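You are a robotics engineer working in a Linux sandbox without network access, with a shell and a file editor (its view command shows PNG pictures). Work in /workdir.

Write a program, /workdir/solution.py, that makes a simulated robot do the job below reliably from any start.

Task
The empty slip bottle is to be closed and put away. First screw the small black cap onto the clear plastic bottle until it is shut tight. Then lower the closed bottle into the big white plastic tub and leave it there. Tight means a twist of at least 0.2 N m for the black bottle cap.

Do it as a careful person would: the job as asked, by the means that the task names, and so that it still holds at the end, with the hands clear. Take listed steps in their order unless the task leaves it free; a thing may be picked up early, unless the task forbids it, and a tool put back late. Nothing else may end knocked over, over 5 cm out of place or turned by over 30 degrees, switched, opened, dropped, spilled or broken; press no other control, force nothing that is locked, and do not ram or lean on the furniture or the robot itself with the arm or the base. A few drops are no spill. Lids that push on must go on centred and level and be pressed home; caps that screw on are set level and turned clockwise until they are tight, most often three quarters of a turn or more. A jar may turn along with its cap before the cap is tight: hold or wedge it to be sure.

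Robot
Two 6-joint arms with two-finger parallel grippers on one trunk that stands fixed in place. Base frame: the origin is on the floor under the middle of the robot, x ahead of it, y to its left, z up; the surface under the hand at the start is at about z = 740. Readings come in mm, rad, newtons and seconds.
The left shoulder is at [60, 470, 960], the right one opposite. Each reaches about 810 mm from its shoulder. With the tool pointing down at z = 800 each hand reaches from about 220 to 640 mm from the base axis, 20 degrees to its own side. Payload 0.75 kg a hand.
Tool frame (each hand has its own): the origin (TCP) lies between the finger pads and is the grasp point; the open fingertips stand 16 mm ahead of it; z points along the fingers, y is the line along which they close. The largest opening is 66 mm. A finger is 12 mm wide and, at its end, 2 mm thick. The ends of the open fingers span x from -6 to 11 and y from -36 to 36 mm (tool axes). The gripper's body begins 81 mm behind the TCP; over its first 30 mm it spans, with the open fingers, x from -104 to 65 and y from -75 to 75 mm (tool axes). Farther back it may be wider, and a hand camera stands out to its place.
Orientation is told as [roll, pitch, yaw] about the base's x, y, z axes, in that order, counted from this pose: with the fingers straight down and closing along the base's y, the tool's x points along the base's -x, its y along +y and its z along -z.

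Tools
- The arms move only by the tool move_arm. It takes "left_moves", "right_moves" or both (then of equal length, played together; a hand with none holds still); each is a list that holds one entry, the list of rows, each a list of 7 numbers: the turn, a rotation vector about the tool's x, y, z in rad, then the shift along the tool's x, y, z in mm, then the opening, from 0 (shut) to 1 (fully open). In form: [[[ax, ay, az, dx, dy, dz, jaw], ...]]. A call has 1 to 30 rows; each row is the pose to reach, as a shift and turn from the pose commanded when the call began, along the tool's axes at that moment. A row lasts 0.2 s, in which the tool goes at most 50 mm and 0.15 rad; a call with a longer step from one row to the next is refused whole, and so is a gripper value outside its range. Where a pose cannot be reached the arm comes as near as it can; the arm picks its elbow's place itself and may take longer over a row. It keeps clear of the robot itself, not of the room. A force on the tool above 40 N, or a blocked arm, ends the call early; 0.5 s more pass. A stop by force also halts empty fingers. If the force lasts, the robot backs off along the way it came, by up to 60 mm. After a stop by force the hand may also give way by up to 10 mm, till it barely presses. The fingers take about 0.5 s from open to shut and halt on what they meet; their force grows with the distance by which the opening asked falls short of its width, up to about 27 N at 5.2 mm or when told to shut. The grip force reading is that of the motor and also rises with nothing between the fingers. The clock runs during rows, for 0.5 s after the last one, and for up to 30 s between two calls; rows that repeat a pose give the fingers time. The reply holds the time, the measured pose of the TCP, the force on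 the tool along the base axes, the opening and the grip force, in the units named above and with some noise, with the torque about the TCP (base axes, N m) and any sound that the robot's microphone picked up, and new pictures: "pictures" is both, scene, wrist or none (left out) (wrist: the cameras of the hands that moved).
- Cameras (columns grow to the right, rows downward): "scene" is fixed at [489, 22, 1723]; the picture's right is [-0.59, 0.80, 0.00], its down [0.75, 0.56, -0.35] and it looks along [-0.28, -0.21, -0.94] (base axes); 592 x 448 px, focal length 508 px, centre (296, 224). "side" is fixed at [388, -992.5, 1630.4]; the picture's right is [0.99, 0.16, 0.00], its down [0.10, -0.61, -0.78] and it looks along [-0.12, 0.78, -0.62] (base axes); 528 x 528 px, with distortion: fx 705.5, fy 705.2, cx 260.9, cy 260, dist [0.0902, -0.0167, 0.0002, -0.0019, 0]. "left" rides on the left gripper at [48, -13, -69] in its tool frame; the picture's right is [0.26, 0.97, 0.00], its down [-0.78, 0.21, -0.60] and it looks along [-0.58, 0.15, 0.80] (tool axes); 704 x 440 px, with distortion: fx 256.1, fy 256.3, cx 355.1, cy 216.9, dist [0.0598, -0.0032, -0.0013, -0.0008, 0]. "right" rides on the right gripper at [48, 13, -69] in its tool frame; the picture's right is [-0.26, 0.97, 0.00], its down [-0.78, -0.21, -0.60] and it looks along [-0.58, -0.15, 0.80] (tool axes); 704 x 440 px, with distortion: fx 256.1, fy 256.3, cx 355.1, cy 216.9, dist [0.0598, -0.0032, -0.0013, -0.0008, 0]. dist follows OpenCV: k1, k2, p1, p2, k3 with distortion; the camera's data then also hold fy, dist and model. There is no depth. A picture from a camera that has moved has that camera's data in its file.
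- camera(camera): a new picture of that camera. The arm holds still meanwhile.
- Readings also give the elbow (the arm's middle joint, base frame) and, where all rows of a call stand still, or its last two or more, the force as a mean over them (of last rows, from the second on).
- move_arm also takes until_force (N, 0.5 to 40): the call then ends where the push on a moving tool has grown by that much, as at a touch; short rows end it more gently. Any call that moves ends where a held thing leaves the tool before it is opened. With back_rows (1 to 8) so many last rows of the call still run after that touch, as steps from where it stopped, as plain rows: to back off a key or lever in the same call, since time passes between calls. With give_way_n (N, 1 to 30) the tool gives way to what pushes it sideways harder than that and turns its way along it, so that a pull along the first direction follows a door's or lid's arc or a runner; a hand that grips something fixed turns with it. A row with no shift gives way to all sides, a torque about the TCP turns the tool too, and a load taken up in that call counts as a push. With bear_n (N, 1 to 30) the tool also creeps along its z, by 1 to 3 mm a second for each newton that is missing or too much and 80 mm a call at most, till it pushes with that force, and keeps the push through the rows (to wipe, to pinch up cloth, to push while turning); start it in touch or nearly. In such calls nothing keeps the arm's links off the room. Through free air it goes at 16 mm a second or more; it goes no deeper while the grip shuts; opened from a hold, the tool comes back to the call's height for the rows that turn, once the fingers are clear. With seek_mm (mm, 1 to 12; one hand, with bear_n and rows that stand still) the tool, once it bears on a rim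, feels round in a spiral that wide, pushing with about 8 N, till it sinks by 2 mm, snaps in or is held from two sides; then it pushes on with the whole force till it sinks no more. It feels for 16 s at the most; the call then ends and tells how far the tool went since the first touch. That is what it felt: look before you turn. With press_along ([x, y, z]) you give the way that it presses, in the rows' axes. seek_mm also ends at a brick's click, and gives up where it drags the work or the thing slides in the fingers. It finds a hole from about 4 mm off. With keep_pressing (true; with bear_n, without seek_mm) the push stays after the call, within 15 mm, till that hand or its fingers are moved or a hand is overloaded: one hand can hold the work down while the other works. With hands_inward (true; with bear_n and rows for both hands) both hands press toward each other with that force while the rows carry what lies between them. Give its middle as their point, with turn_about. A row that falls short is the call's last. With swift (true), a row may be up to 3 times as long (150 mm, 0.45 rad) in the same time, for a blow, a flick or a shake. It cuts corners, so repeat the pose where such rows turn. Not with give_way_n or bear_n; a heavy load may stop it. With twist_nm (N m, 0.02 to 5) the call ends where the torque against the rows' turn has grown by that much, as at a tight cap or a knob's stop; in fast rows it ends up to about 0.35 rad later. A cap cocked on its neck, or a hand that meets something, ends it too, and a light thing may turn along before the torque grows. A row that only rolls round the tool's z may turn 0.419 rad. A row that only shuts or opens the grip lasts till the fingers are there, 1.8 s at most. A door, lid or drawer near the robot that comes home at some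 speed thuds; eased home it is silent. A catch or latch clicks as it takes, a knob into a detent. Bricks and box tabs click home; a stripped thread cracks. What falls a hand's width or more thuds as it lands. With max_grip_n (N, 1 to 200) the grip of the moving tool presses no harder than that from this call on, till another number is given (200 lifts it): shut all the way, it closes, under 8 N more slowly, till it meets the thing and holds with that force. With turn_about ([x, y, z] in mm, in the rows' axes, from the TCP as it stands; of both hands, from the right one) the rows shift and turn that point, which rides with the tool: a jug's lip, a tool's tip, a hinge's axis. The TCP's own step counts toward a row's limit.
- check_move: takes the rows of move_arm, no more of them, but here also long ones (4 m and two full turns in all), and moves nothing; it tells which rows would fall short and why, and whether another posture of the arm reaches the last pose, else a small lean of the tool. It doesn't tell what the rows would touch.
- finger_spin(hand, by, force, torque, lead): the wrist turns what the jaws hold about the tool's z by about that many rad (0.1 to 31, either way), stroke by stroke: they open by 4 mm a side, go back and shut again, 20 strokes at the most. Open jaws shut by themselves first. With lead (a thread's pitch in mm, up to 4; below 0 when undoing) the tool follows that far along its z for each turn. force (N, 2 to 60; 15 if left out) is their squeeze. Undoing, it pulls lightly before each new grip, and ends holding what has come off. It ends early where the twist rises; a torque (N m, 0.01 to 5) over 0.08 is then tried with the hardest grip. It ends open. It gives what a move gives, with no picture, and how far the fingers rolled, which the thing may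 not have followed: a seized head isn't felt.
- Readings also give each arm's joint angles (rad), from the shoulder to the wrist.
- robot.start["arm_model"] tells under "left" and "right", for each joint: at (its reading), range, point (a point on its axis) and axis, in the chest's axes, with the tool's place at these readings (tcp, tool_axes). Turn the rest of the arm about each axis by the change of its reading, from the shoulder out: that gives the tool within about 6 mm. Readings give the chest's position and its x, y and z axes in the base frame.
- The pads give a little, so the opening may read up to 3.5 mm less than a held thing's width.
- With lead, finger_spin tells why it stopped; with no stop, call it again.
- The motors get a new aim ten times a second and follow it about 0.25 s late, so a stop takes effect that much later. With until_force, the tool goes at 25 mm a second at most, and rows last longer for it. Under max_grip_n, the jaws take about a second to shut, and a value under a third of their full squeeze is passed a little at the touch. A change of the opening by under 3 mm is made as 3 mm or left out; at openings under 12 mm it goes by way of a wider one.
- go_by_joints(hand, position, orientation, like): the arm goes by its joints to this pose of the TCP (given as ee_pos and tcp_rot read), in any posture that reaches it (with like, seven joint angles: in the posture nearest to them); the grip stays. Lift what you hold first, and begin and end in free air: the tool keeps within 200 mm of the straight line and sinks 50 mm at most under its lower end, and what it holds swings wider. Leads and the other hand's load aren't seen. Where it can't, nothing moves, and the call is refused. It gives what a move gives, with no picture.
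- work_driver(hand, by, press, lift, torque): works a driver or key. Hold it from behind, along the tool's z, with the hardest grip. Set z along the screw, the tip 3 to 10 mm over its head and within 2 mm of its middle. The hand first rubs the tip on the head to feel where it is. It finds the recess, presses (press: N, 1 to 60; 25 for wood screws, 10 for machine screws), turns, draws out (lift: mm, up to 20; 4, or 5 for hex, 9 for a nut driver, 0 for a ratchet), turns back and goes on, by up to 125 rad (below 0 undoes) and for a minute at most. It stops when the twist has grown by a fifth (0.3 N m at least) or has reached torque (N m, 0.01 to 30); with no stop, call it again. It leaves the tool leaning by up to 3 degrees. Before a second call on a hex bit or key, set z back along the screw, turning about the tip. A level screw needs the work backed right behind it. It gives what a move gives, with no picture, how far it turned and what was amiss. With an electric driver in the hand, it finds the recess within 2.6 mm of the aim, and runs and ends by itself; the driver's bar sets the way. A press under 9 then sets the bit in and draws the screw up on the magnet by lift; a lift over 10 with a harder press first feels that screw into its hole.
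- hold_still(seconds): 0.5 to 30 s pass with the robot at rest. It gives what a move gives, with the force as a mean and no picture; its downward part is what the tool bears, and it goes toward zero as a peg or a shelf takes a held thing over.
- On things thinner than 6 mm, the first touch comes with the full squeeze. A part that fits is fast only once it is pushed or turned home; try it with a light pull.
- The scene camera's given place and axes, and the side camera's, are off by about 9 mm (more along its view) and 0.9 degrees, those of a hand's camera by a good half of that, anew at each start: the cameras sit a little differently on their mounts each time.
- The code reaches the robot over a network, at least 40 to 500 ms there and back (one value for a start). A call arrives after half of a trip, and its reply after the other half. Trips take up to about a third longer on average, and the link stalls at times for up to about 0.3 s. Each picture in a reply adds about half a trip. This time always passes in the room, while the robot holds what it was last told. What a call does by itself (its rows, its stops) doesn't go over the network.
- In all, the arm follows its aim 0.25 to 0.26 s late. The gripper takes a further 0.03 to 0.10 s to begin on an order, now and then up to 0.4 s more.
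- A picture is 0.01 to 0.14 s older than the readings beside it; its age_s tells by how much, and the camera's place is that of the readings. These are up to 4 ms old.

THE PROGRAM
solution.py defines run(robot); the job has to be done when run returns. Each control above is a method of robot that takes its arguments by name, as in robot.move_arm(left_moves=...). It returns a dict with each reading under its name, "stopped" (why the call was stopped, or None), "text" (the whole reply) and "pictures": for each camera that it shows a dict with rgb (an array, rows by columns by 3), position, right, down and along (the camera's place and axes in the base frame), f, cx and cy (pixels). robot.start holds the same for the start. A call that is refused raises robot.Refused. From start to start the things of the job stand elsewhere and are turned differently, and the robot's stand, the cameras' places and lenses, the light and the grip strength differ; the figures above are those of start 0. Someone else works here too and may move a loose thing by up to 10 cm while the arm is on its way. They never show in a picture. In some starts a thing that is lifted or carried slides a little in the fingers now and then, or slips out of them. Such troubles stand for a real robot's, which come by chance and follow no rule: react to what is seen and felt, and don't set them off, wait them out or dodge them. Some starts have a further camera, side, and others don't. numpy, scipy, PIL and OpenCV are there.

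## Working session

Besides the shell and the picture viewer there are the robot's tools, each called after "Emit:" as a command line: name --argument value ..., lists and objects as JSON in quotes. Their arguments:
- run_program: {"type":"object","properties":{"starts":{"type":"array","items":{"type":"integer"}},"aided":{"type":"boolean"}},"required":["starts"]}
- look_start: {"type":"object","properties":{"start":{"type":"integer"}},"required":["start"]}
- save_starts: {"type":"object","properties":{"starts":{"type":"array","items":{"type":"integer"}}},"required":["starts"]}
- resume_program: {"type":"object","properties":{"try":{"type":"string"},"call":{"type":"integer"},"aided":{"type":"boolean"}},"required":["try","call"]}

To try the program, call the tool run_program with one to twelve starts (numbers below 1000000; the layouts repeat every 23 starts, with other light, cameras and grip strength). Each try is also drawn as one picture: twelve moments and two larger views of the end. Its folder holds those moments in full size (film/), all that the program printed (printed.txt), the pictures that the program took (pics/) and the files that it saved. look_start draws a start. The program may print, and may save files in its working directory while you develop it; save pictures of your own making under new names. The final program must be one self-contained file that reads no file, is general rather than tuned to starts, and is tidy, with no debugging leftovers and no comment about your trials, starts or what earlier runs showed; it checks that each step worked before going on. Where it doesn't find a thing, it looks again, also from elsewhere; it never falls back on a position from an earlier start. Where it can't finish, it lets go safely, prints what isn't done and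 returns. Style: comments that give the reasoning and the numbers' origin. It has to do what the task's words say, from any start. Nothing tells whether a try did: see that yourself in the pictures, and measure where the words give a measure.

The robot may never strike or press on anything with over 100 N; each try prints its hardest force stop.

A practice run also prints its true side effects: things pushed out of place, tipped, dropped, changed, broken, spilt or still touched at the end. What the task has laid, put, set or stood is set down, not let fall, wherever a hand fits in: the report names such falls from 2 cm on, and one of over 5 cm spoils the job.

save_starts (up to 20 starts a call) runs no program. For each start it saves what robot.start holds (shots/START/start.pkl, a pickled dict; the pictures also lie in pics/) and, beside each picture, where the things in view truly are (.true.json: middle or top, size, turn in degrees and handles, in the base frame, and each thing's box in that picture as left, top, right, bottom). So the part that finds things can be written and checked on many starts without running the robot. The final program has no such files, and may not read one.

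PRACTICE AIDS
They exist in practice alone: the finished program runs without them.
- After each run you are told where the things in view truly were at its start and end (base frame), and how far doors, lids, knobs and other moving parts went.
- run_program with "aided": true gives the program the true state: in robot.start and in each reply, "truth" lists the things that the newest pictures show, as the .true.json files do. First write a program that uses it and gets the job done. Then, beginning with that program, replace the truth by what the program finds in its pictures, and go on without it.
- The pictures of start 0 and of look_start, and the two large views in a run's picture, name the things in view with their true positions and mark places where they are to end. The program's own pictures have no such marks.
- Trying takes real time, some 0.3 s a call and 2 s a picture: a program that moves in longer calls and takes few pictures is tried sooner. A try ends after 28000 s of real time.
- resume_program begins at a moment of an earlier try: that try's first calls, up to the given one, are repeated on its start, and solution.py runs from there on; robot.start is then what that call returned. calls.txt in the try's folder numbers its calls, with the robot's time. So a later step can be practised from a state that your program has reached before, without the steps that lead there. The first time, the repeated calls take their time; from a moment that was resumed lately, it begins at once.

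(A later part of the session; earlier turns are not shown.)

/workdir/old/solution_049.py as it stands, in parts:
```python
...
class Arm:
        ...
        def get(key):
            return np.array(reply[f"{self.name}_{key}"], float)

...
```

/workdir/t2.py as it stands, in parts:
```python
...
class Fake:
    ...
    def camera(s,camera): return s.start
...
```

```bash
cd /workdir; cat src/e_job.py
```

```text
# ---------------------------------------------------------------------------------------
# The job.
# ---------------------------------------------------------------------------------------

TABLE_LOW, TABLE_HIGH = (200, -450), (660, 340)   # all that the hands can get at
# Where a hand waits, and its roll there that turns its camera to the middle of the table.
ASIDE = {"left": ((270, 400, 1080), -0.9), "right": ((270, -430, 1080), 0.9)}
# Where the hands look from, in turn.
OUTLOOKS = [{"left": (285, 130, 1060), "right": (285, -170, 1060)},
            {"left": (330, 330, 1030), "right": (330, -370, 1030)},
            {"left": (390, 170, 1020), "right": (390, -210, 1020)},
            {"left": (210, 200, 1080), "right": (210, -240, 1080)}]
CLEAR_Z = 930.0      # a TCP at this height passes 40 mm over all three things
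LOW_LIFT = 14.0      # what is put aside is lifted just clear of the table
CAP_SEATED = 122.0   # the cap's lower edge over the bottle's foot, as the thread takes it
# The table holds the bottle with about 0.012 N m for each N of pressure. The arm stops by
# itself at a reading of 40 N, of which the joints' friction can make up 9.
RUN_FORCE, TIGHTEN_FORCE = 12.0, 31.0
# 0.2 N m is asked for. The mean of five readings is good to 0.02 N m.
SURE_TWIST, LEAST_TWIST = 0.28, 0.21


class Job:
    """What is known of the things, and the steps that work on them."""

    def __init__(self, robot):
        self.robot = robot
        self.left, self.right = self.arms = [Arm(robot, name) for name in ("left", "right")]
        self.cameras = [name for name in ("scene", "side") if name in robot.start["pictures"]]
        self.bottle = BOTTLE    # becomes CLOSED once the cap sits on it
        self.places = {}        # shape: foot
        self.doubts = []        # shapes and places at which a close look showed nothing
        self.views = []
        self.surveys = 0
        self.load = None
        self.free_twists = []   # twist readings with the thread running free
        self.twist = 0.0        # the greatest twist that the thread has been given
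        self.stowed = False

    def others(self, shape):
        return {other: foot for other, foot in self.places.items() if other is not shape}

    def outline(self, shape):
        sunk = shape is CLOSED and in_tub(self.places[CLOSED], self.places[TUB])
        return CAP_ON_TOP if sunk else shape

    # Looking ------------------------------------------------------------------------------

    def glance(self, votes):
        """Search a new picture of each camera for these things. Returns those that it misses."""
        views = [View(self.robot.camera(camera=name)["pictures"][name]) for name in self.cameras]
        tilts = [0.02] * len(views) + [0.06] * len(self.arms)   # the cameras' errors
        views += [self.load.look() if self.load and arm is self.load.arm else arm.look()
                  for arm in self.arms]
        self.views = views + self.views[:len(views)]
        missing = []
        for shape, found in votes.items():
            found += [view.search(shape, TABLE_LOW, TABLE_HIGH, TABLE_Z, tilt)
                      for view, tilt in zip(views, tilts)]
            place = self.agree(shape, found)
            if place is None:
                missing.append(NAMES[shape])
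            else:
                self.places[shape] = place
        return missing

    def survey(self):
        """Find the things that stand on the table, looking from more places if need be."""
        votes = {shape: [] for shape in [self.bottle, TUB, CAP][:3 if self.bottle is BOTTLE else 2]
                 if not (self.load and shape is self.load.shape)}
        self.views = []
        for _ in OUTLOOKS:
            outlook = OUTLOOKS[self.surveys % len(OUTLOOKS)]
            self.surveys += 1
            for arm in self.arms:
                self.travel(arm, np.array(outlook[arm.name], float), DOWNWARD)
            missing = self.glance(votes)
            if not missing:
                return
        raise Setback(f"the {' and the '.join(missing)} cannot be seen")

    def agree(self, shape, votes):
        """The place on which the views agree, to within their errors of about 40 mm."""
        def support(centre):
            backers = [max((s for s in found if flat(s.foot - centre) < 55),
                           key=Sighting.merit, default=Sighting(centre, UP)) for found in votes]
            weights = np.array([max(s.merit() - 0.35, 1e-6) for s in backers])
            place = on_table(weights @ [s.foot for s in backers] / weights.sum())
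            doubts = sum(what is shape and flat(place - foot) < 45 for what, foot in self.doubts)
            return weights.sum() * 0.6 ** doubts, weights.sum(), place

        ranked = sorted((support(s.foot) for found in votes for s in found), key=lambda r: -r[0])
        return ranked[0][2] if ranked and ranked[0][1] > 0.45 else None

    def spot(self, arm, view, shape, spread, tilt):
        """A standing thing, which should be within spread of where it was last seen."""
        place, outline = self.places[shape], self.outline(shape)
        found = [view.fit(outline, Sighting(place, UP), (8, 8, 8), tilt)] if spread <= 20 else []
        if not found or found[0].score < SOUND_SCORE:
            found += view.search(outline, place[:2] - spread, place[:2] + spread, place[2], tilt)
        if not found:
            return None

        def righted(sighting):
            return sighting.moved(*arm.righting(sighting)).foot

        # The readings are off by 0.1 rad and 10 mm in height at most; a fit that is off by
        # more, or that has strayed far, has more likely caught other edges.
        thing = max(found, key=lambda s: s.merit() - 3 * angle(s.axis, UP) ** 2
                    - ((righted(s)[2] - TABLE_Z) / 60) ** 2 - (flat(s.foot - place) / 200) ** 2)
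        foot = righted(thing)
        if (not outline.shows(thing) or angle(thing.axis, UP) > 0.2
                or flat(foot - place) > 1.5 * spread or abs(foot[2] - TABLE_Z) > 20):
            return None
        self.places[shape] = foot
        return arm.level(view, thing)

    def expect(self, arm, view, shape, spread, tilt=0.06):
        thing = self.spot(arm, view, shape, spread, tilt)
        if thing is None:
            self.doubts += [(shape, self.places[shape])] * (spread > 20)
            raise Setback(f"the {NAMES[shape]} is not where it was seen before")
        return thing

    # Taking and putting -------------------------------------------------------------------

    def travel(self, arm, tcp, axes, roll=0.0):
        """Go over all things to a pose whose roll is about as given."""
        if arm.tcp[2] < CLEAR_Z - 15:   # back along the fingers, as the hand has come
            arm.move(arm.tcp + arm.axes[:, 2] * (CLEAR_Z - arm.tcp[2]) / arm.axes[2, 2], pace=25)
        if abs(arm.rolled() - roll) > 1.5:   # the shortest turn might cross the joint's stop
            arm.roll(arm.rolled() - roll)
        if np.linalg.norm(tcp - arm.tcp) > 10 or angle(axes[:, 0], arm.axes[:, 0]) > 0.15:
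            arm.move(tcp, axes)

    def step_aside(self, arm):
        place, roll = ASIDE[arm.name]
        self.travel(arm, np.array(place, float), arm.facing(place, roll=roll), roll)

    def reach_for(self, arm, shape, lean=0.0, roll=0.0):
        """Bring the open fingers round a thing, looking again after each step toward it."""
        self.step_aside(self.right if arm is self.left else self.left)
        axes = arm.facing(self.places[shape], lean, roll)

        def aim(back):
            return grip_tcp(shape, self.places[shape], axes) - back * axes[:, 2]

        backs = [HOVER, 28, 0]
        if shape is CAP:   # first over the top of the bottle, which may stand next to it
            backs = [(CLEAR_Z - aim(0)[2]) / np.cos(lean), 90, 32, 0]
        self.travel(arm, aim(backs[0]), axes, roll)
        offset, others = np.zeros(3), self.others(shape)
        # A near miss is tried again from above: a reversal of the shoulder would overshoot.
        for step, back in enumerate(backs + [15, 0] * 2):
            if step:
                arm.move(aim(back) + offset, axes, pace=20 if back else 8, touching=not back)
            view, before = arm.look(), self.places[shape]
            spread, tilt = (15, 0.02) if step else (45, 0.06)
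            # The flat cap tells the upright badly; the bottle does if it is in view.
            bottle = shape is CAP and self.spot(arm, view, BOTTLE, 45, tilt)
            thing = self.expect(arm, view, shape, spread, 0.01 if bottle else tilt)
            # A small change of place is the readings' error, and holds for unseen things too.
            drift = np.clip(self.places[shape] - before, -15, 15)
            others = {other: foot + drift for other, foot in others.items()}
            if bottle:
                others[BOTTLE] = self.places[BOTTLE]
            if clearance(aim(0), axes, others) < 6:
                raise Setback(f"something stands too near the {NAMES[shape]}")
            if not back:
                miss = aim(0) - arm.tcp
                if (np.abs(axes.T @ miss) < (2, 3, 2.5)).all():   # the fingers centre it along y
                    return thing
                offset += np.clip(0.6 * miss, -3, 3)
        if (np.abs(axes.T @ miss) > (4, 6, 4.5)).any():
            raise Setback(f"the hand did not get round the {NAMES[shape]}")
        return thing

    def close_on(self, arm, shape, thing):
        """Shut the fingers. They read 33 mm on the bare neck and 38.5 mm on the cap."""
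        load = Load(arm, shape, self.outline(shape), thing)
        arm.grip(0)
        if shape is CLOSED and 30 < arm.width < 35:
            self.bottle, self.twist, self.places = BOTTLE, 0.0, {}
        if abs(arm.width - (33 if shape is BOTTLE else 38.5)) > 3.5:
            raise Setback(f"the fingers shut to {arm.width:.0f} mm, not on the {NAMES[shape]}")
        self.load = load

    def let_go(self, arm):
        arm.bear(0)
        self.load = None
        arm.grip(OPEN)

    def leave(self, arm, shape):
        """Open the fingers round a standing thing, see that it stays behind, and draw back.

        So light a thing can cling to one open finger and rise with it. The hand then goes
        down again and a little farther: the thing is stopped, and the finger wipes off it.
        """
        self.let_go(arm)
        low, stand = arm.tcp, self.places[shape]
        for dip in (2, 3, 4, 4, 4):
            arm.move(low - LOW_LIFT * arm.axes[:, 2], pace=6)
            thing = self.spot(arm, arm.look(), shape, 20, 0.06)
            if thing and thing.foot[2] < stand[2] + LOW_LIFT / 2:
                break
            self.places[shape] = stand
            arm.move(low - dip * UP, pace=4, touching=True)
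        arm.move(low - 45 * arm.axes[:, 2], pace=15)

    def take(self, arm, shape, lean=0.0, roll=0.0):
        """Grip a thing, lift it clear of the table and see that it came along."""
        self.close_on(arm, shape, self.reach_for(arm, shape, lean, roll))
        lifted = arm.tcp + LOW_LIFT * UP
        for _ in range(3):   # the grip may have left the arm under strain
            arm.move(lifted, pace=6)
            if arm.tcp[2] > lifted[2] - 5:
                break
        self.load.look()
        if self.load.now().foot[2] < self.load.home[2] + 3:
            self.twist = 0.0   # a cap that comes up without its bottle is not tight
            raise Setback(f"the {NAMES[shape]} did not come up with the hand")
        return self.load

    def set_down(self):
        """Lower the load to its home till it stands, and leave it there."""
        load, arm = self.load, self.load.arm
        if not arm.sink(*load.pose(load.home)):
            raise Setback(f"the {NAMES[load.shape]} found nothing to stand on")
        self.places[load.shape] = load.now().foot
        self.leave(arm, load.shape)

    def put_aside(self, shape, drawback):
        """Move a thing over the table to the place with the least drawback."""
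        start = on_table(self.places[shape])
        arm, hold, place = shift_plan(self.arms, shape, start, self.others(shape), self.views,
                                      drawback)
        load = self.take(arm, shape, *hold)
        # To this hand all things lie up to 15 mm off the plan; going along with that keeps
        # the gaps between them as planned.
        load.home = np.r_[(place + np.clip(load.home - start, -15, 15))[:2], load.home[2]]
        load.carry(load.home + LOW_LIFT * UP, pace=14)
        load.look()
        self.set_down()
        self.expect(arm, arm.look(), shape, 15)
        self.places[shape] = place

    # Closing ------------------------------------------------------------------------------

    def spare_reach(self, shape, foot, rise):
        """How much farther out the upright left hand could still work on a thing."""
        axes = self.left.facing(foot)
        return EASY_STRETCH - self.left.stretch(grip_tcp(shape, foot + rise * UP, axes), axes)

    def stow_drawback(self, place):
        plan = stow_plan(self.arms, place, on_table(self.places[TUB]))
        return 250 + flat(place - self.places[TUB]) if plan is None else 150 * plan[1][0]

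    def arrange(self):
        """Have cap and bottle where the upright left hand gets at them, and not too close."""
        def apart(place, other):
            # 130 mm leave the hand's rail, 75 mm to a side, 20 mm from the bottle.
            gap = flat(place - self.places[other]) if other in self.places else np.inf
            return 20 * max(0, 130 - gap)

        def for_cap(place):
            return 20 * max(0, 20 - self.spare_reach(CAP, place, 165)) + apart(place, BOTTLE)

        def for_bottle(place):
            return (20 * max(0, 15 - self.spare_reach(self.bottle, place, HOVER))
                    + apart(place, CAP) + self.stow_drawback(place))

        for _ in range(4):
            loose = CAP in self.places
            if loose and self.spare_reach(CAP, self.places[CAP], 165) < 0:
                self.put_aside(CAP, for_cap)
            elif (self.spare_reach(self.bottle, self.places[self.bottle], HOVER) < 0
                  or loose and cap_roll(self.left, self.places[CAP], self.others(CAP))[1] < 18):
                self.put_aside(self.bottle, for_bottle)
            else:
                return
        raise Setback("cap and bottle could not be brought within reach")

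    def set_cap(self):
        """Pick up the cap and lower it onto the neck, with the wrist wound up for a full turn."""
        arm = self.left
        cap = self.take(arm, CAP, roll=cap_roll(arm, self.places[CAP], self.others(CAP))[0])
        axes = arm.facing(self.places[BOTTLE], roll=ROLL_LIMIT)

        def aim(height):
            return self.places[BOTTLE] + height * UP - axes @ cap.held.foot

        self.travel(arm, aim(BOTTLE_H + 45), axes, ROLL_LIMIT)
        self.expect(arm, cap.look(), BOTTLE, 45)
        for _ in range(6):
            # Coming from above each time keeps the joints' friction the same way round.
            for gap in (24, 14, 5):
                if (angle(cap.held.axis, -UP) > 0.14 or flat(cap.held.foot) > 5
                        or cap.held.foot[2] > 28):
                    raise Setback("the cap sits askew in the fingers")
                arm.move(aim(BOTTLE_H + gap), axes, pace=8)
                bottle = self.expect(arm, cap.look(), BOTTLE, 12, 0.03)
            if flat(cap.now().foot - bottle.at(BOTTLE_H)) < 1.3:
                break
        else:
            raise Setback("the cap could not be centred over the neck")
        stopped = arm.sink(aim(CAP_SEATED), axes, beyond=5, steps=1)
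        arm.bear(RUN_FORCE)
        # On the neck's rim it would stay 8 mm higher, and beside it nothing would stop it.
        # Either may tip it in the fingers, so it is then put back and gripped level again.
        if not stopped or abs(arm.tcp[2] - aim(CAP_SEATED)[2]) > 4:
            arm.move(np.r_[arm.tcp[:2], aim(BOTTLE_H + 20)[2]], pace=5, touching=True)
            raise Setback("the cap did not go down over the neck")
        self.load, self.bottle = None, CLOSED
        self.places = {CLOSED: self.places[BOTTLE], TUB: self.places[TUB]}

    def run_down(self):
        """One quick stroke of the wrist; the thread needs about 330 degrees to its seat."""
        arm = self.left
        self.free_twists = []
        while arm.rolled() > 0.1 - ROLL_LIMIT:
            arm.roll(min(0.6, arm.rolled() + ROLL_LIMIT), pace=0.3)
            self.free_twists.append(arm.twist)
        self.leave(arm, CLOSED)

    def wring(self, press):
        """One slow stroke in short steps, pressing ever harder, with the twist read at each."""
        arm = self.left
        idle = np.median(self.free_twists or [0.1])   # friction of the wrist and the free thread
        # The pads carry 1.05 to 1.3 times their squeeze before they slide down the cap, and
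        # after 10 mm of that they would rub on the bottle and spoil the measurement.
        press, lowest = min(press, 1.05 * arm.squeeze), arm.tcp[2] - 6
        twists, firm = [], 0
        arm.bear(press)
        while self.twist < SURE_TWIST and arm.rolled() > 0.2 - ROLL_LIMIT and arm.tcp[2] > lowest:
            arm.roll(0.2, pace=0.1)
            if arm.force[2] < press / 3:   # an overload between two calls is not reported
                arm.lose_command()
                return
            twists.append(arm.twist - idle)
            self.twist = max(self.twist, sum(twists[-5:]) / 5)
            firm += twists[-1] > 0.14
            if firm >= 5 and self.twist < SURE_TWIST:
                press, firm = min(press + 2, TIGHTEN_FORCE), 0
                arm.bear(press)

    def tighten(self):
        """Turn the cap till the twist is well over what is asked.

        The thread keeps the greatest twist it has had, so it does no harm if the bottle
        slips round on the table; that is also what keeps the thread from being stripped.
        """
        arm = self.left
        for stroke, enough in enumerate((0.25, 0.23, 0.22, LEAST_TWIST)):
            self.close_on(arm, CLOSED, self.reach_for(arm, CLOSED, roll=ROLL_LIMIT))
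            standing = arm.tcp[2]
            with suppress(Halt):   # a stop by force only ends this stroke; the next is gentler
                self.wring(TIGHTEN_FORCE - 4 - stroke)
            arm.bear(0)
            if arm.tcp[2] > standing + 4:   # after an overload the hand may lift the bottle
                self.set_down()
            else:
                self.leave(arm, CLOSED)
            self.expect(arm, arm.look(), CLOSED, 20)
            if self.twist > enough:
                print(f"The cap is tight: it has had a twist of {self.twist:.2f} N m.")
                return
        raise Setback("the cap did not get tight")

    # Putting away -------------------------------------------------------------------------

    def stow(self):
        """Lift the bottle by its cap and stand it in the middle of the tub."""
        for _ in range(3):
            tub = on_table(self.places[TUB])
            plan = stow_plan(self.arms, self.places[CLOSED], tub)
            if plan:
                break
            self.put_aside(CLOSED, self.stow_drawback)
        else:
            raise Setback("no hand reaches both the bottle and the tub")
        arm, hold = plan
        bottle = self.take(arm, CLOSED, *hold)
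        self.glance({TUB: []})   # the bottle is to pass close by its rim
        if flat(self.places[TUB] - tub) > 45:   # more than two glances differ by
            raise Setback("the tub has been moved")
        bottle.carry(before_tub(bottle.home, tub), pace=25)
        self.places[TUB], bottle.outline = tub, CAP_ON_TOP
        # The camera of a leaning hand looks ahead; standing back keeps half the rim in view.
        back = -150 * arm.axes[:, 2] * [1, 1, 0]
        for shift, spread in ((back, 60), (back / 2 - 15 * UP, 15)):
            bottle.carry(self.places[TUB] + OVER_RIM * UP + shift)
            self.expect(arm, bottle.look(), TUB, spread, 0.02)
        bottle.home = self.places[TUB] + TUB_FLOOR * UP
        bottle.carry(bottle.home + 20 * UP)
        bottle.look()
        self.set_down()
        self.expect(arm, arm.look(), CLOSED, 15, 0.02)
        self.stowed = True
        print("The closed bottle stands in the tub.")

    # The whole ----------------------------------------------------------------------------

    def put_back(self):
        load = self.load
        way = load.now().foot - load.home
        if flat(way) > 40 and way[2] > 60:
            # Whatever was not found may have been moved to where the load came from.
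            with suppress(Setback):
                self.survey() if load.shape is CAP else self.glance({TUB: []})
            others = self.others(load.shape)
            load.home = vacancy(load, others, self.views)
            load.carry(over(load.shape, load.home, others))
        if np.linalg.norm(way) > 1.5 * LOW_LIFT:
            load.carry(load.home + LOW_LIFT * UP)
        self.set_down()

    def empty_hands(self):
        if self.load and self.load.arm.width > 25:
            self.put_back()
        self.load = None
        for arm in self.arms:
            if arm.jaw < 1:
                self.let_go(arm)

    def work(self):
        self.empty_hands()
        self.survey()
        if self.twist < LEAST_TWIST:
            self.arrange()
            if self.bottle is BOTTLE:
                self.set_cap()
                self.run_down()
            self.tighten()
        self.stow()

    def withdraw(self):
        """However far the job has got, end with the hands empty and clear."""
        troubles = Setback, self.robot.Refused
        with suppress(*troubles):
            self.empty_hands()
        for arm in self.arms:
            if self.load and arm is self.load.arm:   # as a last resort, straight down
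                with suppress(*troubles):
                    arm.sink(arm.tcp, arm.axes, beyond=10, steps=30)
            with suppress(*troubles):
                if arm.jaw < 1:
                    self.let_go(arm)
                self.step_aside(arm)


def run(robot):
    job = Job(robot)
    for _ in range(10):
        try:
            job.work()
        except (Setback, robot.Refused) as why:
            print(f"Setback: {why}")
        if job.stowed:
            break
    job.withdraw()
    if job.twist < LEAST_TWIST:
        print("Not done: the cap is not screwed on tight.")
    if not job.stowed:
        print("Not done: the bottle has not been stood in the tub.")
```

Emit:
run_program --starts '[239,240,241,242,243,244,245,246,247,248]'

```text
start 239: the program ran to its end; ended at 218 s after 127 calls; force stops 0; side effects: none; picture: runs/051_start239/film.png
truly, at the start (base frame, mm): slip bottle middle [285.0, 96.0, 804.0], turned -1.0 degrees; reclaim tub middle [414.0, -137.0, 805.0], turned -96.0 degrees; black bottle cap middle [360.0, 140.0, 747.0], turned -90.0 degrees; wire scoring tool middle [473.0, 259.0, 746.0], turned -86.0 degrees; wooden spoon middle [512.0, 400.0, 747.0], turned -89.0 degrees
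truly, at the end (base frame, mm): slip bottle middle [412.0, -138.0, 808.0], turned -80.0 degrees; reclaim tub middle [414.0, -137.0, 805.0], turned -96.0 degrees; black bottle cap middle [412.0, -138.0, 869.0], turned -40.0 degrees; slip brush middle [468.0, 470.0, 746.0], turned -93.0 degrees; wire scoring tool middle [473.0, 259.0, 746.0], turned -86.0 degrees; wooden spoon middle [512.0, 400.0, 747.0], turned -89.0 degrees
The cap is tight: it has had a twist of 0.32 N m.
The closed bottle stands in the tub.

start 240: the program ran to its end; ended at 287 s after 156 calls; force stops 1, the hardest at 40 N; side effects: none; picture: runs/051_start240/film.png
truly, at the start (base frame, mm): slip bottle middle [484.0, 96.0, 804.0], turned -75.0 degrees; reclaim tub middle [491.0, -126.0, 805.0], turned -3.0 degrees; black bottle cap middle [360.0, 190.0, 747.0], turned -90.0 degrees; wire scoring tool middle [473.0, 309.0, 746.0], turned -86.0 degrees; wooden spoon middle [512.0, 450.0, 747.0], turned -89.0 degrees; large clay slab middle [628.0, 355.0, 756.0], turned -85.0 degrees; slip brush middle [468.0, 520.0, 746.0], turned -93.0 degrees
truly, at the end (base frame, mm): slip bottle middle [487.0, -127.0, 809.0], turned 179.0 degrees; reclaim tub middle [491.0, -126.0, 805.0], turned -3.0 degrees; wire scoring tool middle [473.0, 309.0, 746.0], turned -86.0 degrees; slip brush middle [468.0, 520.0, 746.0], turned -93.0 degrees; wooden spoon middle [512.0, 450.0, 747.0], turned -89.0 degrees; black bottle cap middle [487.0, -127.0, 869.0], turned -107.0 degrees
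The cap is tight: it has had a twist of 0.28 N m.
The closed bottle stands in the tub.

start 241: the program ran to its end; ended at 198 s after 114 calls; force stops 0; side effects: none; picture: runs/051_start241/film.png
truly, at the start (base frame, mm): slip bottle middle [288.0, 7.0, 804.0], turned -59.0 degrees; reclaim tub middle [453.0, -212.0, 805.0], turned -125.0 degrees; black bottle cap middle [360.0, 140.0, 747.0], turned -90.0 degrees; wire scoring tool middle [473.0, 259.0, 746.0], turned -86.0 degrees
truly, at the end (base frame, mm): slip bottle middle [453.0, -211.0, 808.0], turned 173.0 degrees; reclaim tub middle [453.0, -212.0, 805.0], turned -125.0 degrees; black bottle cap middle [453.0, -211.0, 869.0], turned -75.0 degrees; slip brush middle [468.0, 470.0, 746.0], turned -93.0 degrees; wire scoring tool middle [473.0, 259.0, 746.0], turned -86.0 degrees; wooden spoon middle [512.0, 400.0, 747.0], turned -89.0 degrees
The cap is tight: it has had a twist of 0.28 N m.
The closed bottle stands in the tub.

start 242: the program ran to its end; ended at 276 s after 129 calls; force stops 1, the hardest at 40 N; side effects: none; picture: runs/051_start242/film.png
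truly, at the start (base frame, mm): slip bottle middle [498.0, -19.0, 804.0], turned -26.0 degrees; reclaim tub middle [463.0, -208.0, 805.0], turned -42.0 degrees; black bottle cap middle [410.0, 140.0, 747.0], turned -90.0 degrees; wire scoring tool middle [523.0, 259.0, 746.0], turned -86.0 degrees
truly, at the end (base frame, mm): slip bottle middle [456.0, -211.0, 808.0], turned -101.0 degrees; reclaim tub middle [463.0, -208.0, 805.0], turned -42.0 degrees; black bottle cap middle [456.0, -211.0, 869.0], turned -30.0 degrees; slip brush middle [518.0, 470.0, 746.0], turned -93.0 degrees; wire scoring tool middle [523.0, 259.0, 746.0], turned -86.0 degrees
The cap is tight: it has had a twist of 0.26 N m.
The closed bottle stands in the tub.

start 243: the program ran to its end; ended at 277 s after 158 calls; force stops 0; side effects: none; picture: runs/051_start243/film.png
truly, at the start (base frame, mm): slip bottle middle [400.0, 170.0, 804.0], turned -137.0 degrees; reclaim tub middle [276.0, -25.0, 805.0], turned 28.0 degrees; black bottle cap middle [310.0, 190.0, 747.0], turned -90.0 degrees; wire scoring tool middle [423.0, 309.0, 746.0], turned -86.0 degrees; wooden spoon middle [462.0, 450.0, 747.0], turned -89.0 degrees
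truly, at the end (base frame, mm): slip bottle middle [322.0, 56.0, 808.0], turned 154.0 degrees; reclaim tub middle [313.0, 44.0, 805.0], turned 30.0 degrees; wire scoring tool middle [423.0, 309.0, 746.0], turned -86.0 degrees; slip brush middle [418.0, 520.0, 746.0], turned -93.0 degrees; wooden spoon middle [462.0, 450.0, 747.0], turned -89.0 degrees; black bottle cap middle [322.0, 56.0, 869.0], turned -89.0 degrees
The cap is tight: it has had a twist of 0.30 N m.
Setback: the tub has been moved
The closed bottle stands in the tub.

start 244: the program ran to its end; ended at 254 s after 142 calls; force stops 1, the hardest at 40 N; side effects: none; picture: runs/051_start244/film.png
truly, at the start (base frame, mm): slip bottle middle [266.0, 109.0, 804.0], turned 164.0 degrees; reclaim tub middle [419.0, -183.0, 805.0], turned -77.0 degrees; black bottle cap middle [310.0, 190.0, 747.0], turned -90.0 degrees; wire scoring tool middle [423.0, 309.0, 746.0], turned -86.0 degrees
truly, at the end (base frame, mm): slip bottle middle [423.0, -182.0, 808.0], turned -68.0 degrees; reclaim tub middle [419.0, -183.0, 805.0], turned -77.0 degrees; black bottle cap middle [423.0, -182.0, 869.0], turned -172.0 degrees; wire scoring tool middle [423.0, 309.0, 746.0], turned -86.0 degrees; slip brush middle [418.0, 520.0, 746.0], turned -93.0 degrees; wooden spoon middle [462.0, 450.0, 747.0], turned -89.0 degrees
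The cap is tight: it has had a twist of 0.28 N m.
The closed bottle stands in the tub.

start 245: the program ran to its end; ended at 245 s after 137 calls; force stops 0; side effects: none; picture: runs/051_start245/film.png
truly, at the start (base frame, mm): slip bottle middle [414.0, -69.0, 804.0], turned -157.0 degrees; reclaim tub middle [362.0, -314.0, 805.0], turned -98.0 degrees; black bottle cap middle [410.0, 90.0, 747.0], turned -90.0 degrees; wire scoring tool middle [523.0, 209.0, 746.0], turned -86.0 degrees
truly, at the end (base frame, mm): slip bottle middle [365.0, -329.0, 808.0], turned 58.0 degrees; reclaim tub middle [362.0, -314.0, 805.0], turned -98.0 degrees; black bottle cap middle [365.0, -329.0, 869.0], turned -75.0 degrees; slip brush middle [518.0, 420.0, 746.0], turned -93.0 degrees
The cap is tight: it has had a twist of 0.26 N m.
The closed bottle stands in the tub.

start 246: the program ran to its end; ended at 235 s after 142 calls; force stops 0; side effects: none; picture: runs/051_start246/film.png
truly, at the start (base frame, mm): slip bottle middle [352.0, -24.0, 804.0], turned -86.0 degrees; reclaim tub middle [524.0, -160.0, 805.0], turned 172.0 degrees; black bottle cap middle [360.0, 140.0, 747.0], turned -90.0 degrees; wire scoring tool middle [473.0, 259.0, 746.0], turned -86.0 degrees
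truly, at the end (base frame, mm): slip bottle middle [520.0, -158.0, 809.0], turned 54.0 degrees; reclaim tub middle [524.0, -160.0, 805.0], turned 172.0 degrees; slip brush middle [468.0, 470.0, 746.0], turned -93.0 degrees; wire scoring tool middle [473.0, 259.0, 746.0], turned -86.0 degrees; wooden spoon middle [512.0, 400.0, 747.0], turned -89.0 degrees; black bottle cap middle [520.0, -158.0, 869.0], turned -170.0 degrees
The cap is tight: it has had a twist of 0.26 N m.
The closed bottle stands in the tub.

start 247: the program ran to its end; ended at 225 s after 136 calls; force stops 0; side effects: none; picture: runs/051_start247/film.png
truly, at the start (base frame, mm): slip bottle middle [425.0, -44.0, 804.0], turned 15.0 degrees; reclaim tub middle [486.0, -288.0, 805.0], turned 98.0 degrees; black bottle cap middle [310.0, 90.0, 747.0], turned -90.0 degrees; wire scoring tool middle [423.0, 209.0, 746.0], turned -86.0 degrees
truly, at the end (base frame, mm): slip bottle middle [484.0, -288.0, 809.0], turned -67.0 degrees; reclaim tub middle [486.0, -288.0, 805.0], turned 98.0 degrees; black bottle cap middle [483.0, -288.0, 869.0], turned -23.0 degrees; slip brush middle [418.0, 420.0, 746.0], turned -93.0 degrees; wooden spoon middle [462.0, 350.0, 747.0], turned -89.0 degrees; wire scoring tool middle [423.0, 209.0, 746.0], turned -86.0 degrees; black engobe brush middle [418.0, 650.0, 746.0], turned -88.0 degrees
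The cap is tight: it has had a twist of 0.31 N m.
The closed bottle stands in the tub.

start 248: the program ran to its end; ended at 193 s after 112 calls; force stops 0; side effects: none; picture: runs/051_start248/film.png
truly, at the start (base frame, mm): slip bottle middle [304.0, 11.0, 804.0], turned 85.0 degrees; reclaim tub middle [320.0, -218.0, 805.0], turned -88.0 degrees; black bottle cap middle [360.0, 140.0, 747.0], turned -90.0 degrees; wire scoring tool middle [473.0, 259.0, 746.0], turned -86.0 degrees
truly, at the end (base frame, mm): slip bottle middle [320.0, -220.0, 808.0], turned 7.0 degrees; reclaim tub middle [320.0, -218.0, 805.0], turned -88.0 degrees; black bottle cap middle [320.0, -220.0, 869.0], turned -48.0 degrees; slip brush middle [468.0, 470.0, 746.0], turned -93.0 degrees; wire scoring tool middle [473.0, 259.0, 746.0], turned -86.0 degrees; wooden spoon middle [512.0, 400.0, 747.0], turned -89.0 degrees
The cap is tight: it has had a twist of 0.31 N m.
The closed bottle stands in the tub.
```

View /workdir/runs/051_start243/film.png

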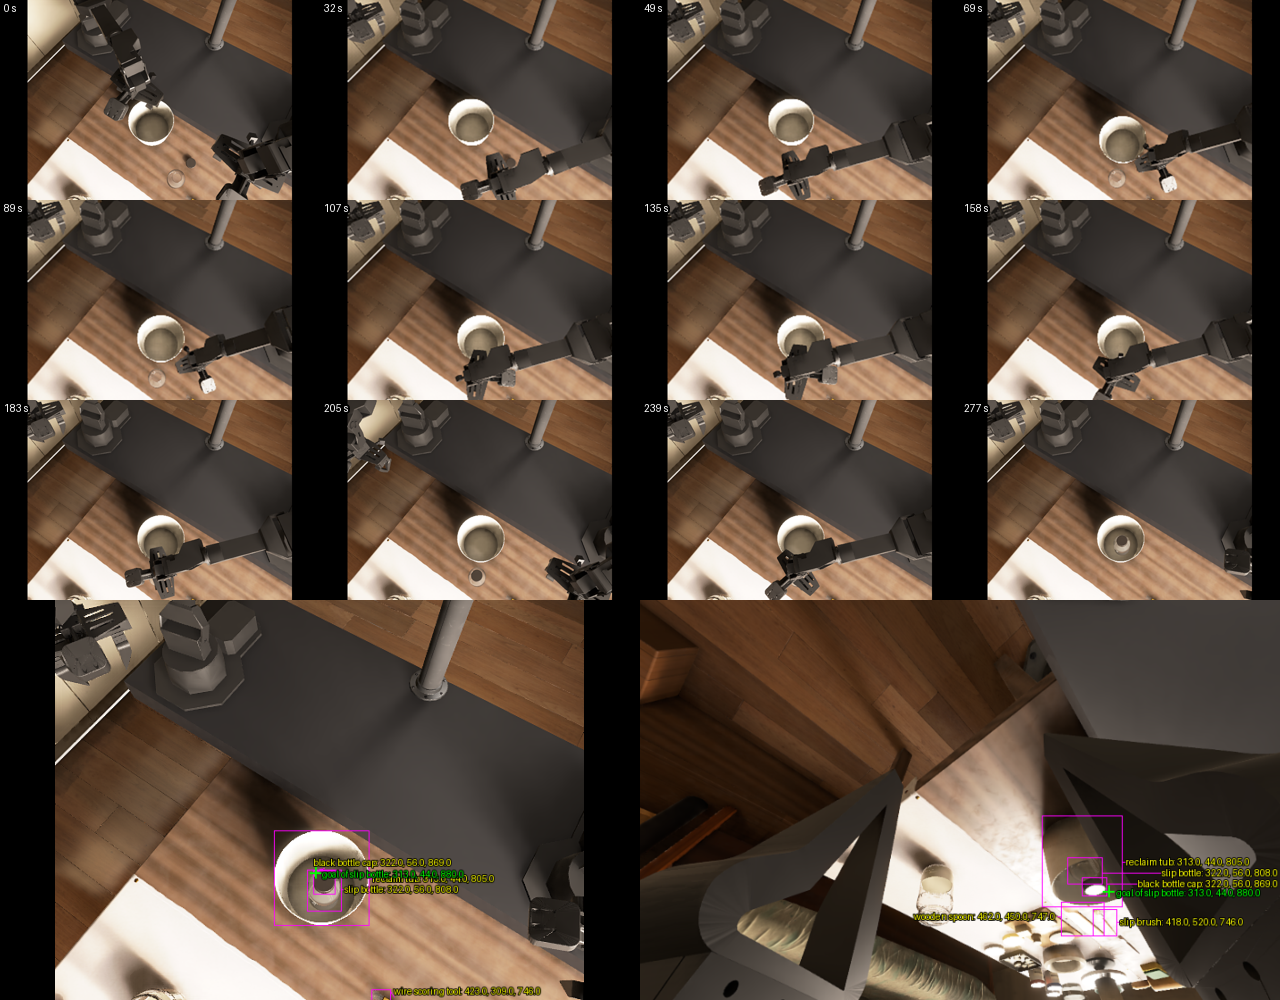

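```bash
cd /workdir; ls runs/051_start243 runs/051_start243/film; cut -c1-170 runs/051_start243/calls.txt | sed -n 95,160p; echo; cut -c1-200 runs/050_start236/calls.txt | sed -n '24,34p;166,178p'
```

```text
runs/051_start243:
calls.txt
film
film.png
pics
printed.txt
solution.py

runs/051_start243/film:
00_0s.png
01_32s.png
02_49s.png
03_69s.png
04_89s.png
05_107s.png
06_135s.png
07_158s.png
08_183s.png
09_205s.png
10_239s.png
11_277s.png
95 162.4 s move_arm
96 164.2 s move_arm
97 165.0 s move_arm
98 167.1 s move_arm
99 167.9 s move_arm
100 170.8 s move_arm
101 171.6 s move_arm
102 174.2 s move_arm
103 175.1 s move_arm
104 177.3 s move_arm
105 178.1 s move_arm
106 180.2 s move_arm
107 182.0 s move_arm
108 182.8 s move_arm
109 183.2 s camera
110 183.4 s camera
111 184.3 s move_arm
112 185.3 s move_arm
113 191.7 s move_arm
114 193.3 s move_arm
115 194.6 s move_arm
116 196.4 s move_arm
117 197.2 s move_arm
118 199.3 s move_arm
119 202.2 s move_arm
120 205.3 s move_arm
121 205.4 s camera
122 205.7 s camera
123 206.6 s move_arm
124 207.5 s move_arm
125 218.5 s move_arm
126 221.2 s move_arm
127 222.0 s move_arm
128 224.5 s move_arm
129 225.3 s move_arm
130 227.8 s move_arm
131 228.6 s move_arm
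132 230.5 s move_arm
133 231.4 s move_arm
134 233.5 s move_arm
135 234.4 s move_arm
136 236.3 s move_arm
137 238.2 s move_arm
138 239.0 s move_arm
139 239.3 s camera
140 239.6 s camera
141 240.5 s move_arm
142 241.5 s move_arm
143 249.0 s move_arm
144 251.8 s move_arm
145 252.7 s move_arm
146 255.2 s move_arm
147 256.0 s move_arm
148 259.3 s move_arm
149 260.1 s move_arm
150 262.6 s move_arm
151 264.2 s move_arm
152 265.5 s move_arm
153 267.4 s move_arm
154 268.2 s move_arm
155 270.9 s move_arm
156 271.8 s move_arm
157 273.7 s move_arm
158 277.2 s move_arm

24 65.6 s move_arm
25 67.9 s move_arm
26 68.9 s move_arm
27 70.5 s move_arm
28 72.5 s move_arm
29 73.4 s move_arm
30 76.6 s move_arm
31 78.4 s move_arm
32 80.2 s move_arm
33 83.5 s move_arm
34 85.5 s move_arm
166 313.2 s move_arm
167 315.2 s move_arm
168 316.2 s move_arm
169 316.7 s camera
170 317.1 s camera
171 318.1 s move_arm
172 319.5 s move_arm
173 327.8 s move_arm
174 329.7 s move_arm
175 331.2 s move_arm
176 334.5 s move_arm
177 338.1 s move_arm
178 338.4 s camera
```

```bash
cd /workdir; cmp solution.py old/solution_049.py && cat > solution.py <<'EOF'
def run(robot):
    s = robot.start
    print("stopped:", s.get("stopped"))
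    print("right tcp:", s["right_ee_pos"], "rot", s["right_tcp_rot"], "width", s["right_gripper_width"])
    print(s["text"][:900])
    r = robot.camera(camera="right")
    for t in r.get("truth", []):
        if "bottle" in str(t):
            print(t)
EOF
grep -n "def before_tub" -A16 src/*.py; grep -n "def carry" -A22 src/*.py
```

```text
src/d_plan.py:83:def before_tub(bottle, tub):
src/d_plan.py-84-    """Where the bottle's foot has to be as high as the rim: 35 mm before it gets there."""
src/d_plan.py-85-    way = (bottle - tub) * [1, 1, 0]
src/d_plan.py-86-    return tub + unit(way) * min(flat(way), RADIUS[TUB] + RADIUS[CLOSED] + 35) + OVER_RIM * UP
src/d_plan.py-87-
src/d_plan.py-88-
src/d_plan.py-89-def stow_plan(arms, bottle, tub):
src/d_plan.py-90-    """The arm and its posture for taking the bottle from this place into the tub, or None.
src/d_plan.py-91-
src/d_plan.py-92-    Leaning by over 25 degrees, the camera would see too little of the tub and come near its rim.
src/d_plan.py-93-    """
src/d_plan.py-94-    lifts = [bottle + HOVER * UP, before_tub(bottle, tub), tub + OVER_RIM * UP]
src/d_plan.py-95-    plans = [(arm, posture(arm, CLOSED, [bottle], lifts, {TUB: tub}, np.radians(25)))
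src/d_plan.py-96-             for arm in arms]
src/d_plan.py-97-    return min((plan for plan in plans if plan[1]), key=lambda plan: plan[1][0], default=None)
src/d_plan.py-98-
src/d_plan.py-99-
src/c_arm.py:251:    def carry(self, foot, pace=20):
src/c_arm.py-252-        self.arm.move(*self.pose(foot), pace=pace)
src/c_arm.py-253-
src/c_arm.py-254-    def look(self):
src/c_arm.py-255-        """Measure how the thing sits in the fingers, for it may have slid. Returns the view."""
src/c_arm.py-256-        view, axes, guess = self.arm.look(), self.arm.axes, self.arm.outward(self.guess)
src/c_arm.py-257-        # Between flat pads it can only slide along them and turn about the line between them.
src/c_arm.py-258-        found = view.fit(self.outline, guess, (4, 2, 4), (0.004, 0.04, 0.004), 12, axes)
src/c_arm.py-259-        slid = found.score < SOUND_SCORE
src/c_arm.py-260-        if slid:
src/c_arm.py-261-            wider = view.fit(self.outline, guess, (10, 2, 10), (0.01, 0.25, 0.01), 30, axes)
src/c_arm.py-262-            found = max(found, wider, key=Sighting.merit)
src/c_arm.py-263-        if found.score < LEAST_SCORE:
src/c_arm.py-264-            raise Setback(f"the {NAMES[self.shape]} has shifted in the fingers")
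src/c_arm.py-265-        view.cover_thing(CAP, Sighting(found.at(self.shape.height - CAP_H), found.axis))
src/c_arm.py-266-        self.held = self.arm.inward(found)
src/c_arm.py-267-        if slid or self.outline in (BOTTLE, CLOSED):   # a cap's tilt is too unsure to build on
src/c_arm.py-268-            self.guess = self.held
src/c_arm.py-269-        return view
```

Emit:
resume_program --try "050_start236" --call 30 --aided true

```text
start 236: the program ran to its end; ended at 77 s after 1 calls; force stops 0; side effects: slip bottle is still touched; picture: runs/052_start236/film.png
truly, at the start (base frame, mm): slip bottle middle [354.0, -43.0, 804.0], turned 115.0 degrees; reclaim tub middle [530.0, -218.0, 805.0], turned 73.0 degrees; black bottle cap middle [360.0, 140.0, 747.0], turned -90.0 degrees; wire scoring tool middle [473.0, 259.0, 746.0], turned -86.0 degrees
truly, at the end (base frame, mm): slip bottle middle [236.0, 42.0, 808.0], turned 123.0 degrees; reclaim tub middle [530.0, -218.0, 805.0], turned 73.0 degrees; black bottle cap middle [360.0, 140.0, 747.0], turned -90.0 degrees; wire scoring tool middle [473.0, 259.0, 746.0], turned -86.0 degrees; slip brush middle [468.0, 470.0, 746.0], turned -93.0 degrees; wooden spoon middle [512.0, 400.0, 747.0], turned -89.0 degrees
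stopped: stopped in row 9 (right hand): the held thing left the tool; the commanded pose is now the measured one
right tcp: [253.7, 38.5, 886.8] rot [0.061, 0.017, 1.229] width 3.6
clock: 76.6
left_ee_pos: [267.8, 401.4, 1080.7]
left_tcp_rot: [0.002, 0.004, -1.221]
left_ft_force: [-0.4, -0.2, -1.2]
left_torque: [-0.01, -0.35, 0.04]
left_gripper_width: 66.0
left_grip_force: 0.1
left_joint angles: [0.323, -0.461, 0.0, 1.946, -0.003, 1.656, -0.901]
left_elbow: [-15.9, 495.1, 1254.9]
right_ee_pos: [253.7, 38.5, 886.8]
right_tcp_rot: [0.061, 0.017, 1.229]
right_ft_force: [1.2, 3.4, 1.3]
right_torque: [0.01, 0.08, 0.02]
right_gripper_width: 3.6
right_grip_force: 20.1
right_joint angles: [1.185, 0.771, 0.0, 0.958, 0.061, 1.433, -0.054]
right_elbow: [154.8, -237.0, 1134.1]
right joints allow a turn about the tool's z of: [2.967, -2.967]
chest position: [0.1, 0.1, 960.1]
chest axes: [[1.0, 0.0, 0.0], [0.0, 1.0, 0.0], [0.0, 0.0, 1.0]]
stopped in row 9 (right hand): the held thing left the tool; the commanded pose is now the measured one
{'name': 'slip bottle', 'centre': [236.0, 42.0, 808.0], 'size': [66.0, 66.0, 130.0], 'yaw': 123.0, 'tilt': 2, 'foot_top_z': [742.0, 875.0]}
{'name': 'black bottle cap', 'centre': [360.0, 140.0, 747.0], 'size': [40.0, 40.0, 16.0], 'yaw': -90.0, 'tilt': 0, 'foot_top_z': [739.0, 755.0]}
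```

Emit:
resume_program --try "050_start236" --call 172 --aided true

```text
start 236: the program ran to its end; ended at 319 s after 1 calls; force stops 0; side effects: slip bottle/cap is still touched; picture: runs/053_start236/film.png
truly, at the start (base frame, mm): slip bottle middle [354.0, -43.0, 804.0], turned 115.0 degrees; reclaim tub middle [530.0, -218.0, 805.0], turned 73.0 degrees; black bottle cap middle [360.0, 140.0, 747.0], turned -90.0 degrees; wire scoring tool middle [473.0, 259.0, 746.0], turned -86.0 degrees
truly, at the end (base frame, mm): slip bottle middle [232.0, 51.0, 820.0], turned -75.0 degrees; reclaim tub middle [530.0, -218.0, 805.0], turned 73.0 degrees; black bottle cap middle [232.0, 51.0, 880.0], turned -120.0 degrees; wire scoring tool middle [473.0, 259.0, 746.0], turned -86.0 degrees; slip brush middle [468.0, 470.0, 746.0], turned -93.0 degrees; wooden spoon middle [512.0, 400.0, 747.0], turned -89.0 degrees
stopped: None
right tcp: [232.0, 44.3, 893.3] rot [0.042, -0.171, 1.25] width 39.2
clock: 318.7
left_ee_pos: [270.8, 401.8, 1083.7]
left_tcp_rot: [-0.028, 0.011, -1.221]
left_ft_force: [4.0, -0.4, 0.5]
left_mean force: [3.89, -0.93, 0.04]
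left_torque: [-0.04, -0.02, -0.02]
left_gripper_width: 66.0
left_grip_force: 0.0
left_joint angles: [0.305, -0.433, 0.0, 1.916, 0.009, 1.688, -0.916]
left_elbow: [-8.1, 492.1, 1256.9]
right_ee_pos: [232.0, 44.3, 893.3]
right_tcp_rot: [0.042, -0.171, 1.25]
right_ft_force: [1.0, 2.6, -7.1]
right_mean force: [0.92, 1.98, -7.49]
right_torque: [0.3, -0.02, -0.01]
right_gripper_width: 39.2
right_grip_force: 20.1
right_joint angles: [1.23, 0.607, 0.0, 1.241, 0.049, 1.124, -0.04]
right_elbow: [132.9, -262.1, 1171.9]
right joints allow a turn about the tool's z of: [2.967, -2.967]
chest position: [0.1, 0.1, 960.1]
chest axes: [[1.0, 0.0, 0.0], [0.0, 1.0, 0.0], [0.0, 0.0, 1.0]]
{'name': 'slip bottle', 'centre': [232.0, 51.0, 820.0], 'size': [66.0, 66.0, 130.0], 'yaw': -75.0, 'tilt': 0, 'foot_top_z': [755.0, 885.0]}
{'name': 'black bottle cap', 'centre': [232.0, 51.0, 880.0], 'size': [40.0, 40.0, 16.0], 'yaw': -120.0, 'tilt': 0, 'foot_top_z': [872.0, 888.0]}
```

Emit:
resume_program --try "050_start236" --call 173 --aided true

```text
start 236: the program ran to its end; ended at 329 s after 1 calls; force stops 0; side effects: slip bottle/cap is still touched; picture: runs/054_start236/film.png
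truly, at the start (base frame, mm): slip bottle middle [354.0, -43.0, 804.0], turned 115.0 degrees; reclaim tub middle [530.0, -218.0, 805.0], turned 73.0 degrees; black bottle cap middle [360.0, 140.0, 747.0], turned -90.0 degrees; wire scoring tool middle [473.0, 259.0, 746.0], turned -86.0 degrees
truly, at the end (base frame, mm): slip bottle middle [413.0, -120.0, 956.0], turned -101.0 degrees; reclaim tub middle [530.0, -218.0, 805.0], turned 73.0 degrees; black bottle cap middle [414.0, -118.0, 1016.0], turned -146.0 degrees; slip brush middle [468.0, 470.0, 746.0], turned -93.0 degrees; slip jar middle [729.0, -117.0, 806.0], turned -92.0 degrees; wooden spoon middle [512.0, 400.0, 747.0], turned -89.0 degrees; wire scoring tool middle [473.0, 259.0, 746.0], turned -86.0 degrees
stopped: None
right tcp: [411.8, -122.5, 1032.7] rot [0.029, -0.145, 0.818] width 39.2
clock: 328.6
left_ee_pos: [270.7, 401.8, 1084.4]
left_tcp_rot: [-0.026, 0.011, -1.221]
left_ft_force: [1.8, 0.2, -1.0]
left_torque: [-0.05, -0.1, -0.01]
left_gripper_width: 66.0
left_grip_force: 0.1
left_joint angles: [0.307, -0.433, 0.0, 1.915, 0.007, 1.688, -0.916]
left_elbow: [-8.9, 492.1, 1256.9]
right_ee_pos: [411.8, -122.5, 1032.7]
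right_tcp_rot: [0.029, -0.145, 0.818]
right_ft_force: [-10.5, -8.4, -4.1]
right_torque: [0.04, 0.08, 0.03]
right_gripper_width: 39.2
right_grip_force: 20.1
right_joint angles: [0.764, 0.38, 0.0, 1.145, 0.037, 1.475, -0.058]
right_elbow: [179.8, -355.0, 1217.1]
right joints allow a turn about the tool's z of: [2.967, -2.967]
chest position: [0.1, 0.1, 960.1]
chest axes: [[1.0, 0.0, 0.0], [0.0, 1.0, 0.0], [0.0, 0.0, 1.0]]
{'name': 'slip bottle', 'centre': [413.0, -120.0, 956.0], 'size': [66.0, 66.0, 130.0], 'yaw': -101.0, 'tilt': 2, 'foot_top_z': [889.0, 1022.0]}
{'name': 'black bottle cap', 'centre': [414.0, -118.0, 1016.0], 'size': [40.0, 40.0, 16.0], 'yaw': -146.0, 'tilt': 2, 'foot_top_z': [1007.0, 1025.0]}
```

Emit:
resume_program --try "050_start236" --call 174 --aided true

```text
start 236: the program ran to its end; ended at 331 s after 1 calls; force stops 0; side effects: slip bottle/cap is still touched; picture: runs/055_start236/film.png
truly, at the start (base frame, mm): slip bottle middle [354.0, -43.0, 804.0], turned 115.0 degrees; reclaim tub middle [530.0, -218.0, 805.0], turned 73.0 degrees; black bottle cap middle [360.0, 140.0, 747.0], turned -90.0 degrees; wire scoring tool middle [473.0, 259.0, 746.0], turned -86.0 degrees
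truly, at the end (base frame, mm): slip bottle middle [413.0, -120.0, 956.0], turned -101.0 degrees; reclaim tub middle [530.0, -218.0, 805.0], turned 73.0 degrees; black bottle cap middle [414.0, -118.0, 1016.0], turned -146.0 degrees; slip brush middle [468.0, 470.0, 746.0], turned -93.0 degrees; slip jar middle [729.0, -117.0, 806.0], turned -92.0 degrees; wooden spoon middle [512.0, 400.0, 747.0], turned -89.0 degrees; wire scoring tool middle [473.0, 259.0, 746.0], turned -86.0 degrees
stopped: None
right tcp: [412.0, -122.5, 1032.8] rot [0.03, -0.145, 0.819] width 39.2
clock: 330.5
left_ee_pos: [270.7, 401.8, 1084.6]
left_tcp_rot: [-0.026, 0.011, -1.221]
left_ft_force: [1.9, 0.2, -0.7]
left_mean force: [1.67, -0.35, -1.28]
left_torque: [-0.04, -0.06, -0.01]
left_gripper_width: 66.0
left_grip_force: 0.0
left_joint angles: [0.307, -0.435, 0.0, 1.915, 0.007, 1.688, -0.916]
left_elbow: [-9.1, 492.1, 1256.9]
right_ee_pos: [412.0, -122.5, 1032.8]
right_tcp_rot: [0.03, -0.145, 0.819]
right_ft_force: [-9.1, -7.8, -3.6]
right_mean force: [-9.54, -8.48, -4.17]
right_torque: [0.05, 0.08, 0.02]
right_gripper_width: 39.2
right_grip_force: 20.1
right_joint angles: [0.764, 0.38, 0.0, 1.145, 0.037, 1.475, -0.058]
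right_elbow: [179.9, -355.1, 1216.9]
right joints allow a turn about the tool's z of: [2.967, -2.967]
chest position: [0.1, 0.1, 960.1]
chest axes: [[1.0, 0.0, 0.0], [0.0, 1.0, 0.0], [0.0, 0.0, 1.0]]
{'name': 'slip bottle', 'centre': [413.0, -120.0, 956.0], 'size': [66.0, 66.0, 130.0], 'yaw': -101.0, 'tilt': 2, 'foot_top_z': [890.0, 1022.0]}
{'name': 'black bottle cap', 'centre': [414.0, -118.0, 1016.0], 'size': [40.0, 40.0, 16.0], 'yaw': -146.0, 'tilt': 2, 'foot_top_z': [1007.0, 1025.0]}
```

Emit:
resume_program --try "050_start236" --call 177 --aided true

```text
start 236: the program ran to its end; ended at 339 s after 1 calls; force stops 0; side effects: slip bottle was dropped, not set down; slip bottle/cap was dropped, not set down; picture: runs/056_start236/film.png
truly, at the start (base frame, mm): slip bottle middle [354.0, -43.0, 804.0], turned 115.0 degrees; reclaim tub middle [530.0, -218.0, 805.0], turned 73.0 degrees; black bottle cap middle [360.0, 140.0, 747.0], turned -90.0 degrees; wire scoring tool middle [473.0, 259.0, 746.0], turned -86.0 degrees
truly, at the end (base frame, mm): slip bottle middle [118.0, -1099.0, 33.0], turned 51.0 degrees; reclaim tub middle [530.0, -218.0, 805.0], turned 73.0 degrees; wire scoring tool middle [473.0, 259.0, 746.0], turned -86.0 degrees
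stopped: None
right tcp: [363.2, -265.9, 1143.8] rot [-0.026, 0.056, -0.285] width 66.0
clock: 338.7
left_ee_pos: [287.0, 129.5, 1059.5]
left_tcp_rot: [-0.002, 0.044, -0.005]
left_ft_force: [-6.1, 10.9, -5.1]
left_torque: [-0.23, -0.26, 0.0]
left_gripper_width: 66.0
left_grip_force: 0.1
left_joint angles: [0.965, 0.187, 0.0, 1.333, 0.037, 1.646, 0.962]
left_elbow: [125.1, 376.1, 1243.9]
right_ee_pos: [363.2, -265.9, 1143.8]
right_tcp_rot: [-0.026, 0.056, -0.285]
right_ft_force: [-1.4, 0.7, -9.4]
right_torque: [0.18, -0.33, 0.02]
right_gripper_width: 66.0
right_grip_force: 0.0
right_joint angles: [0.578, 0.106, 0.0, 1.155, 0.03, 1.936, 0.869]
right_elbow: [135.8, -420.0, 1252.1]
right joints allow a turn about the tool's z of: [2.094, -3.84]
chest position: [0.1, 0.1, 960.1]
chest axes: [[1.0, 0.0, 0.0], [0.0, 1.0, 0.0], [0.0, 0.0, 1.0]]
{'name': 'slip bottle', 'centre': [118.0, -1099.0, 33.0], 'size': [66.0, 66.0, 130.0], 'yaw': 51.0, 'tilt': 90, 'foot_top_z': [-13.0, 78.0]}
```

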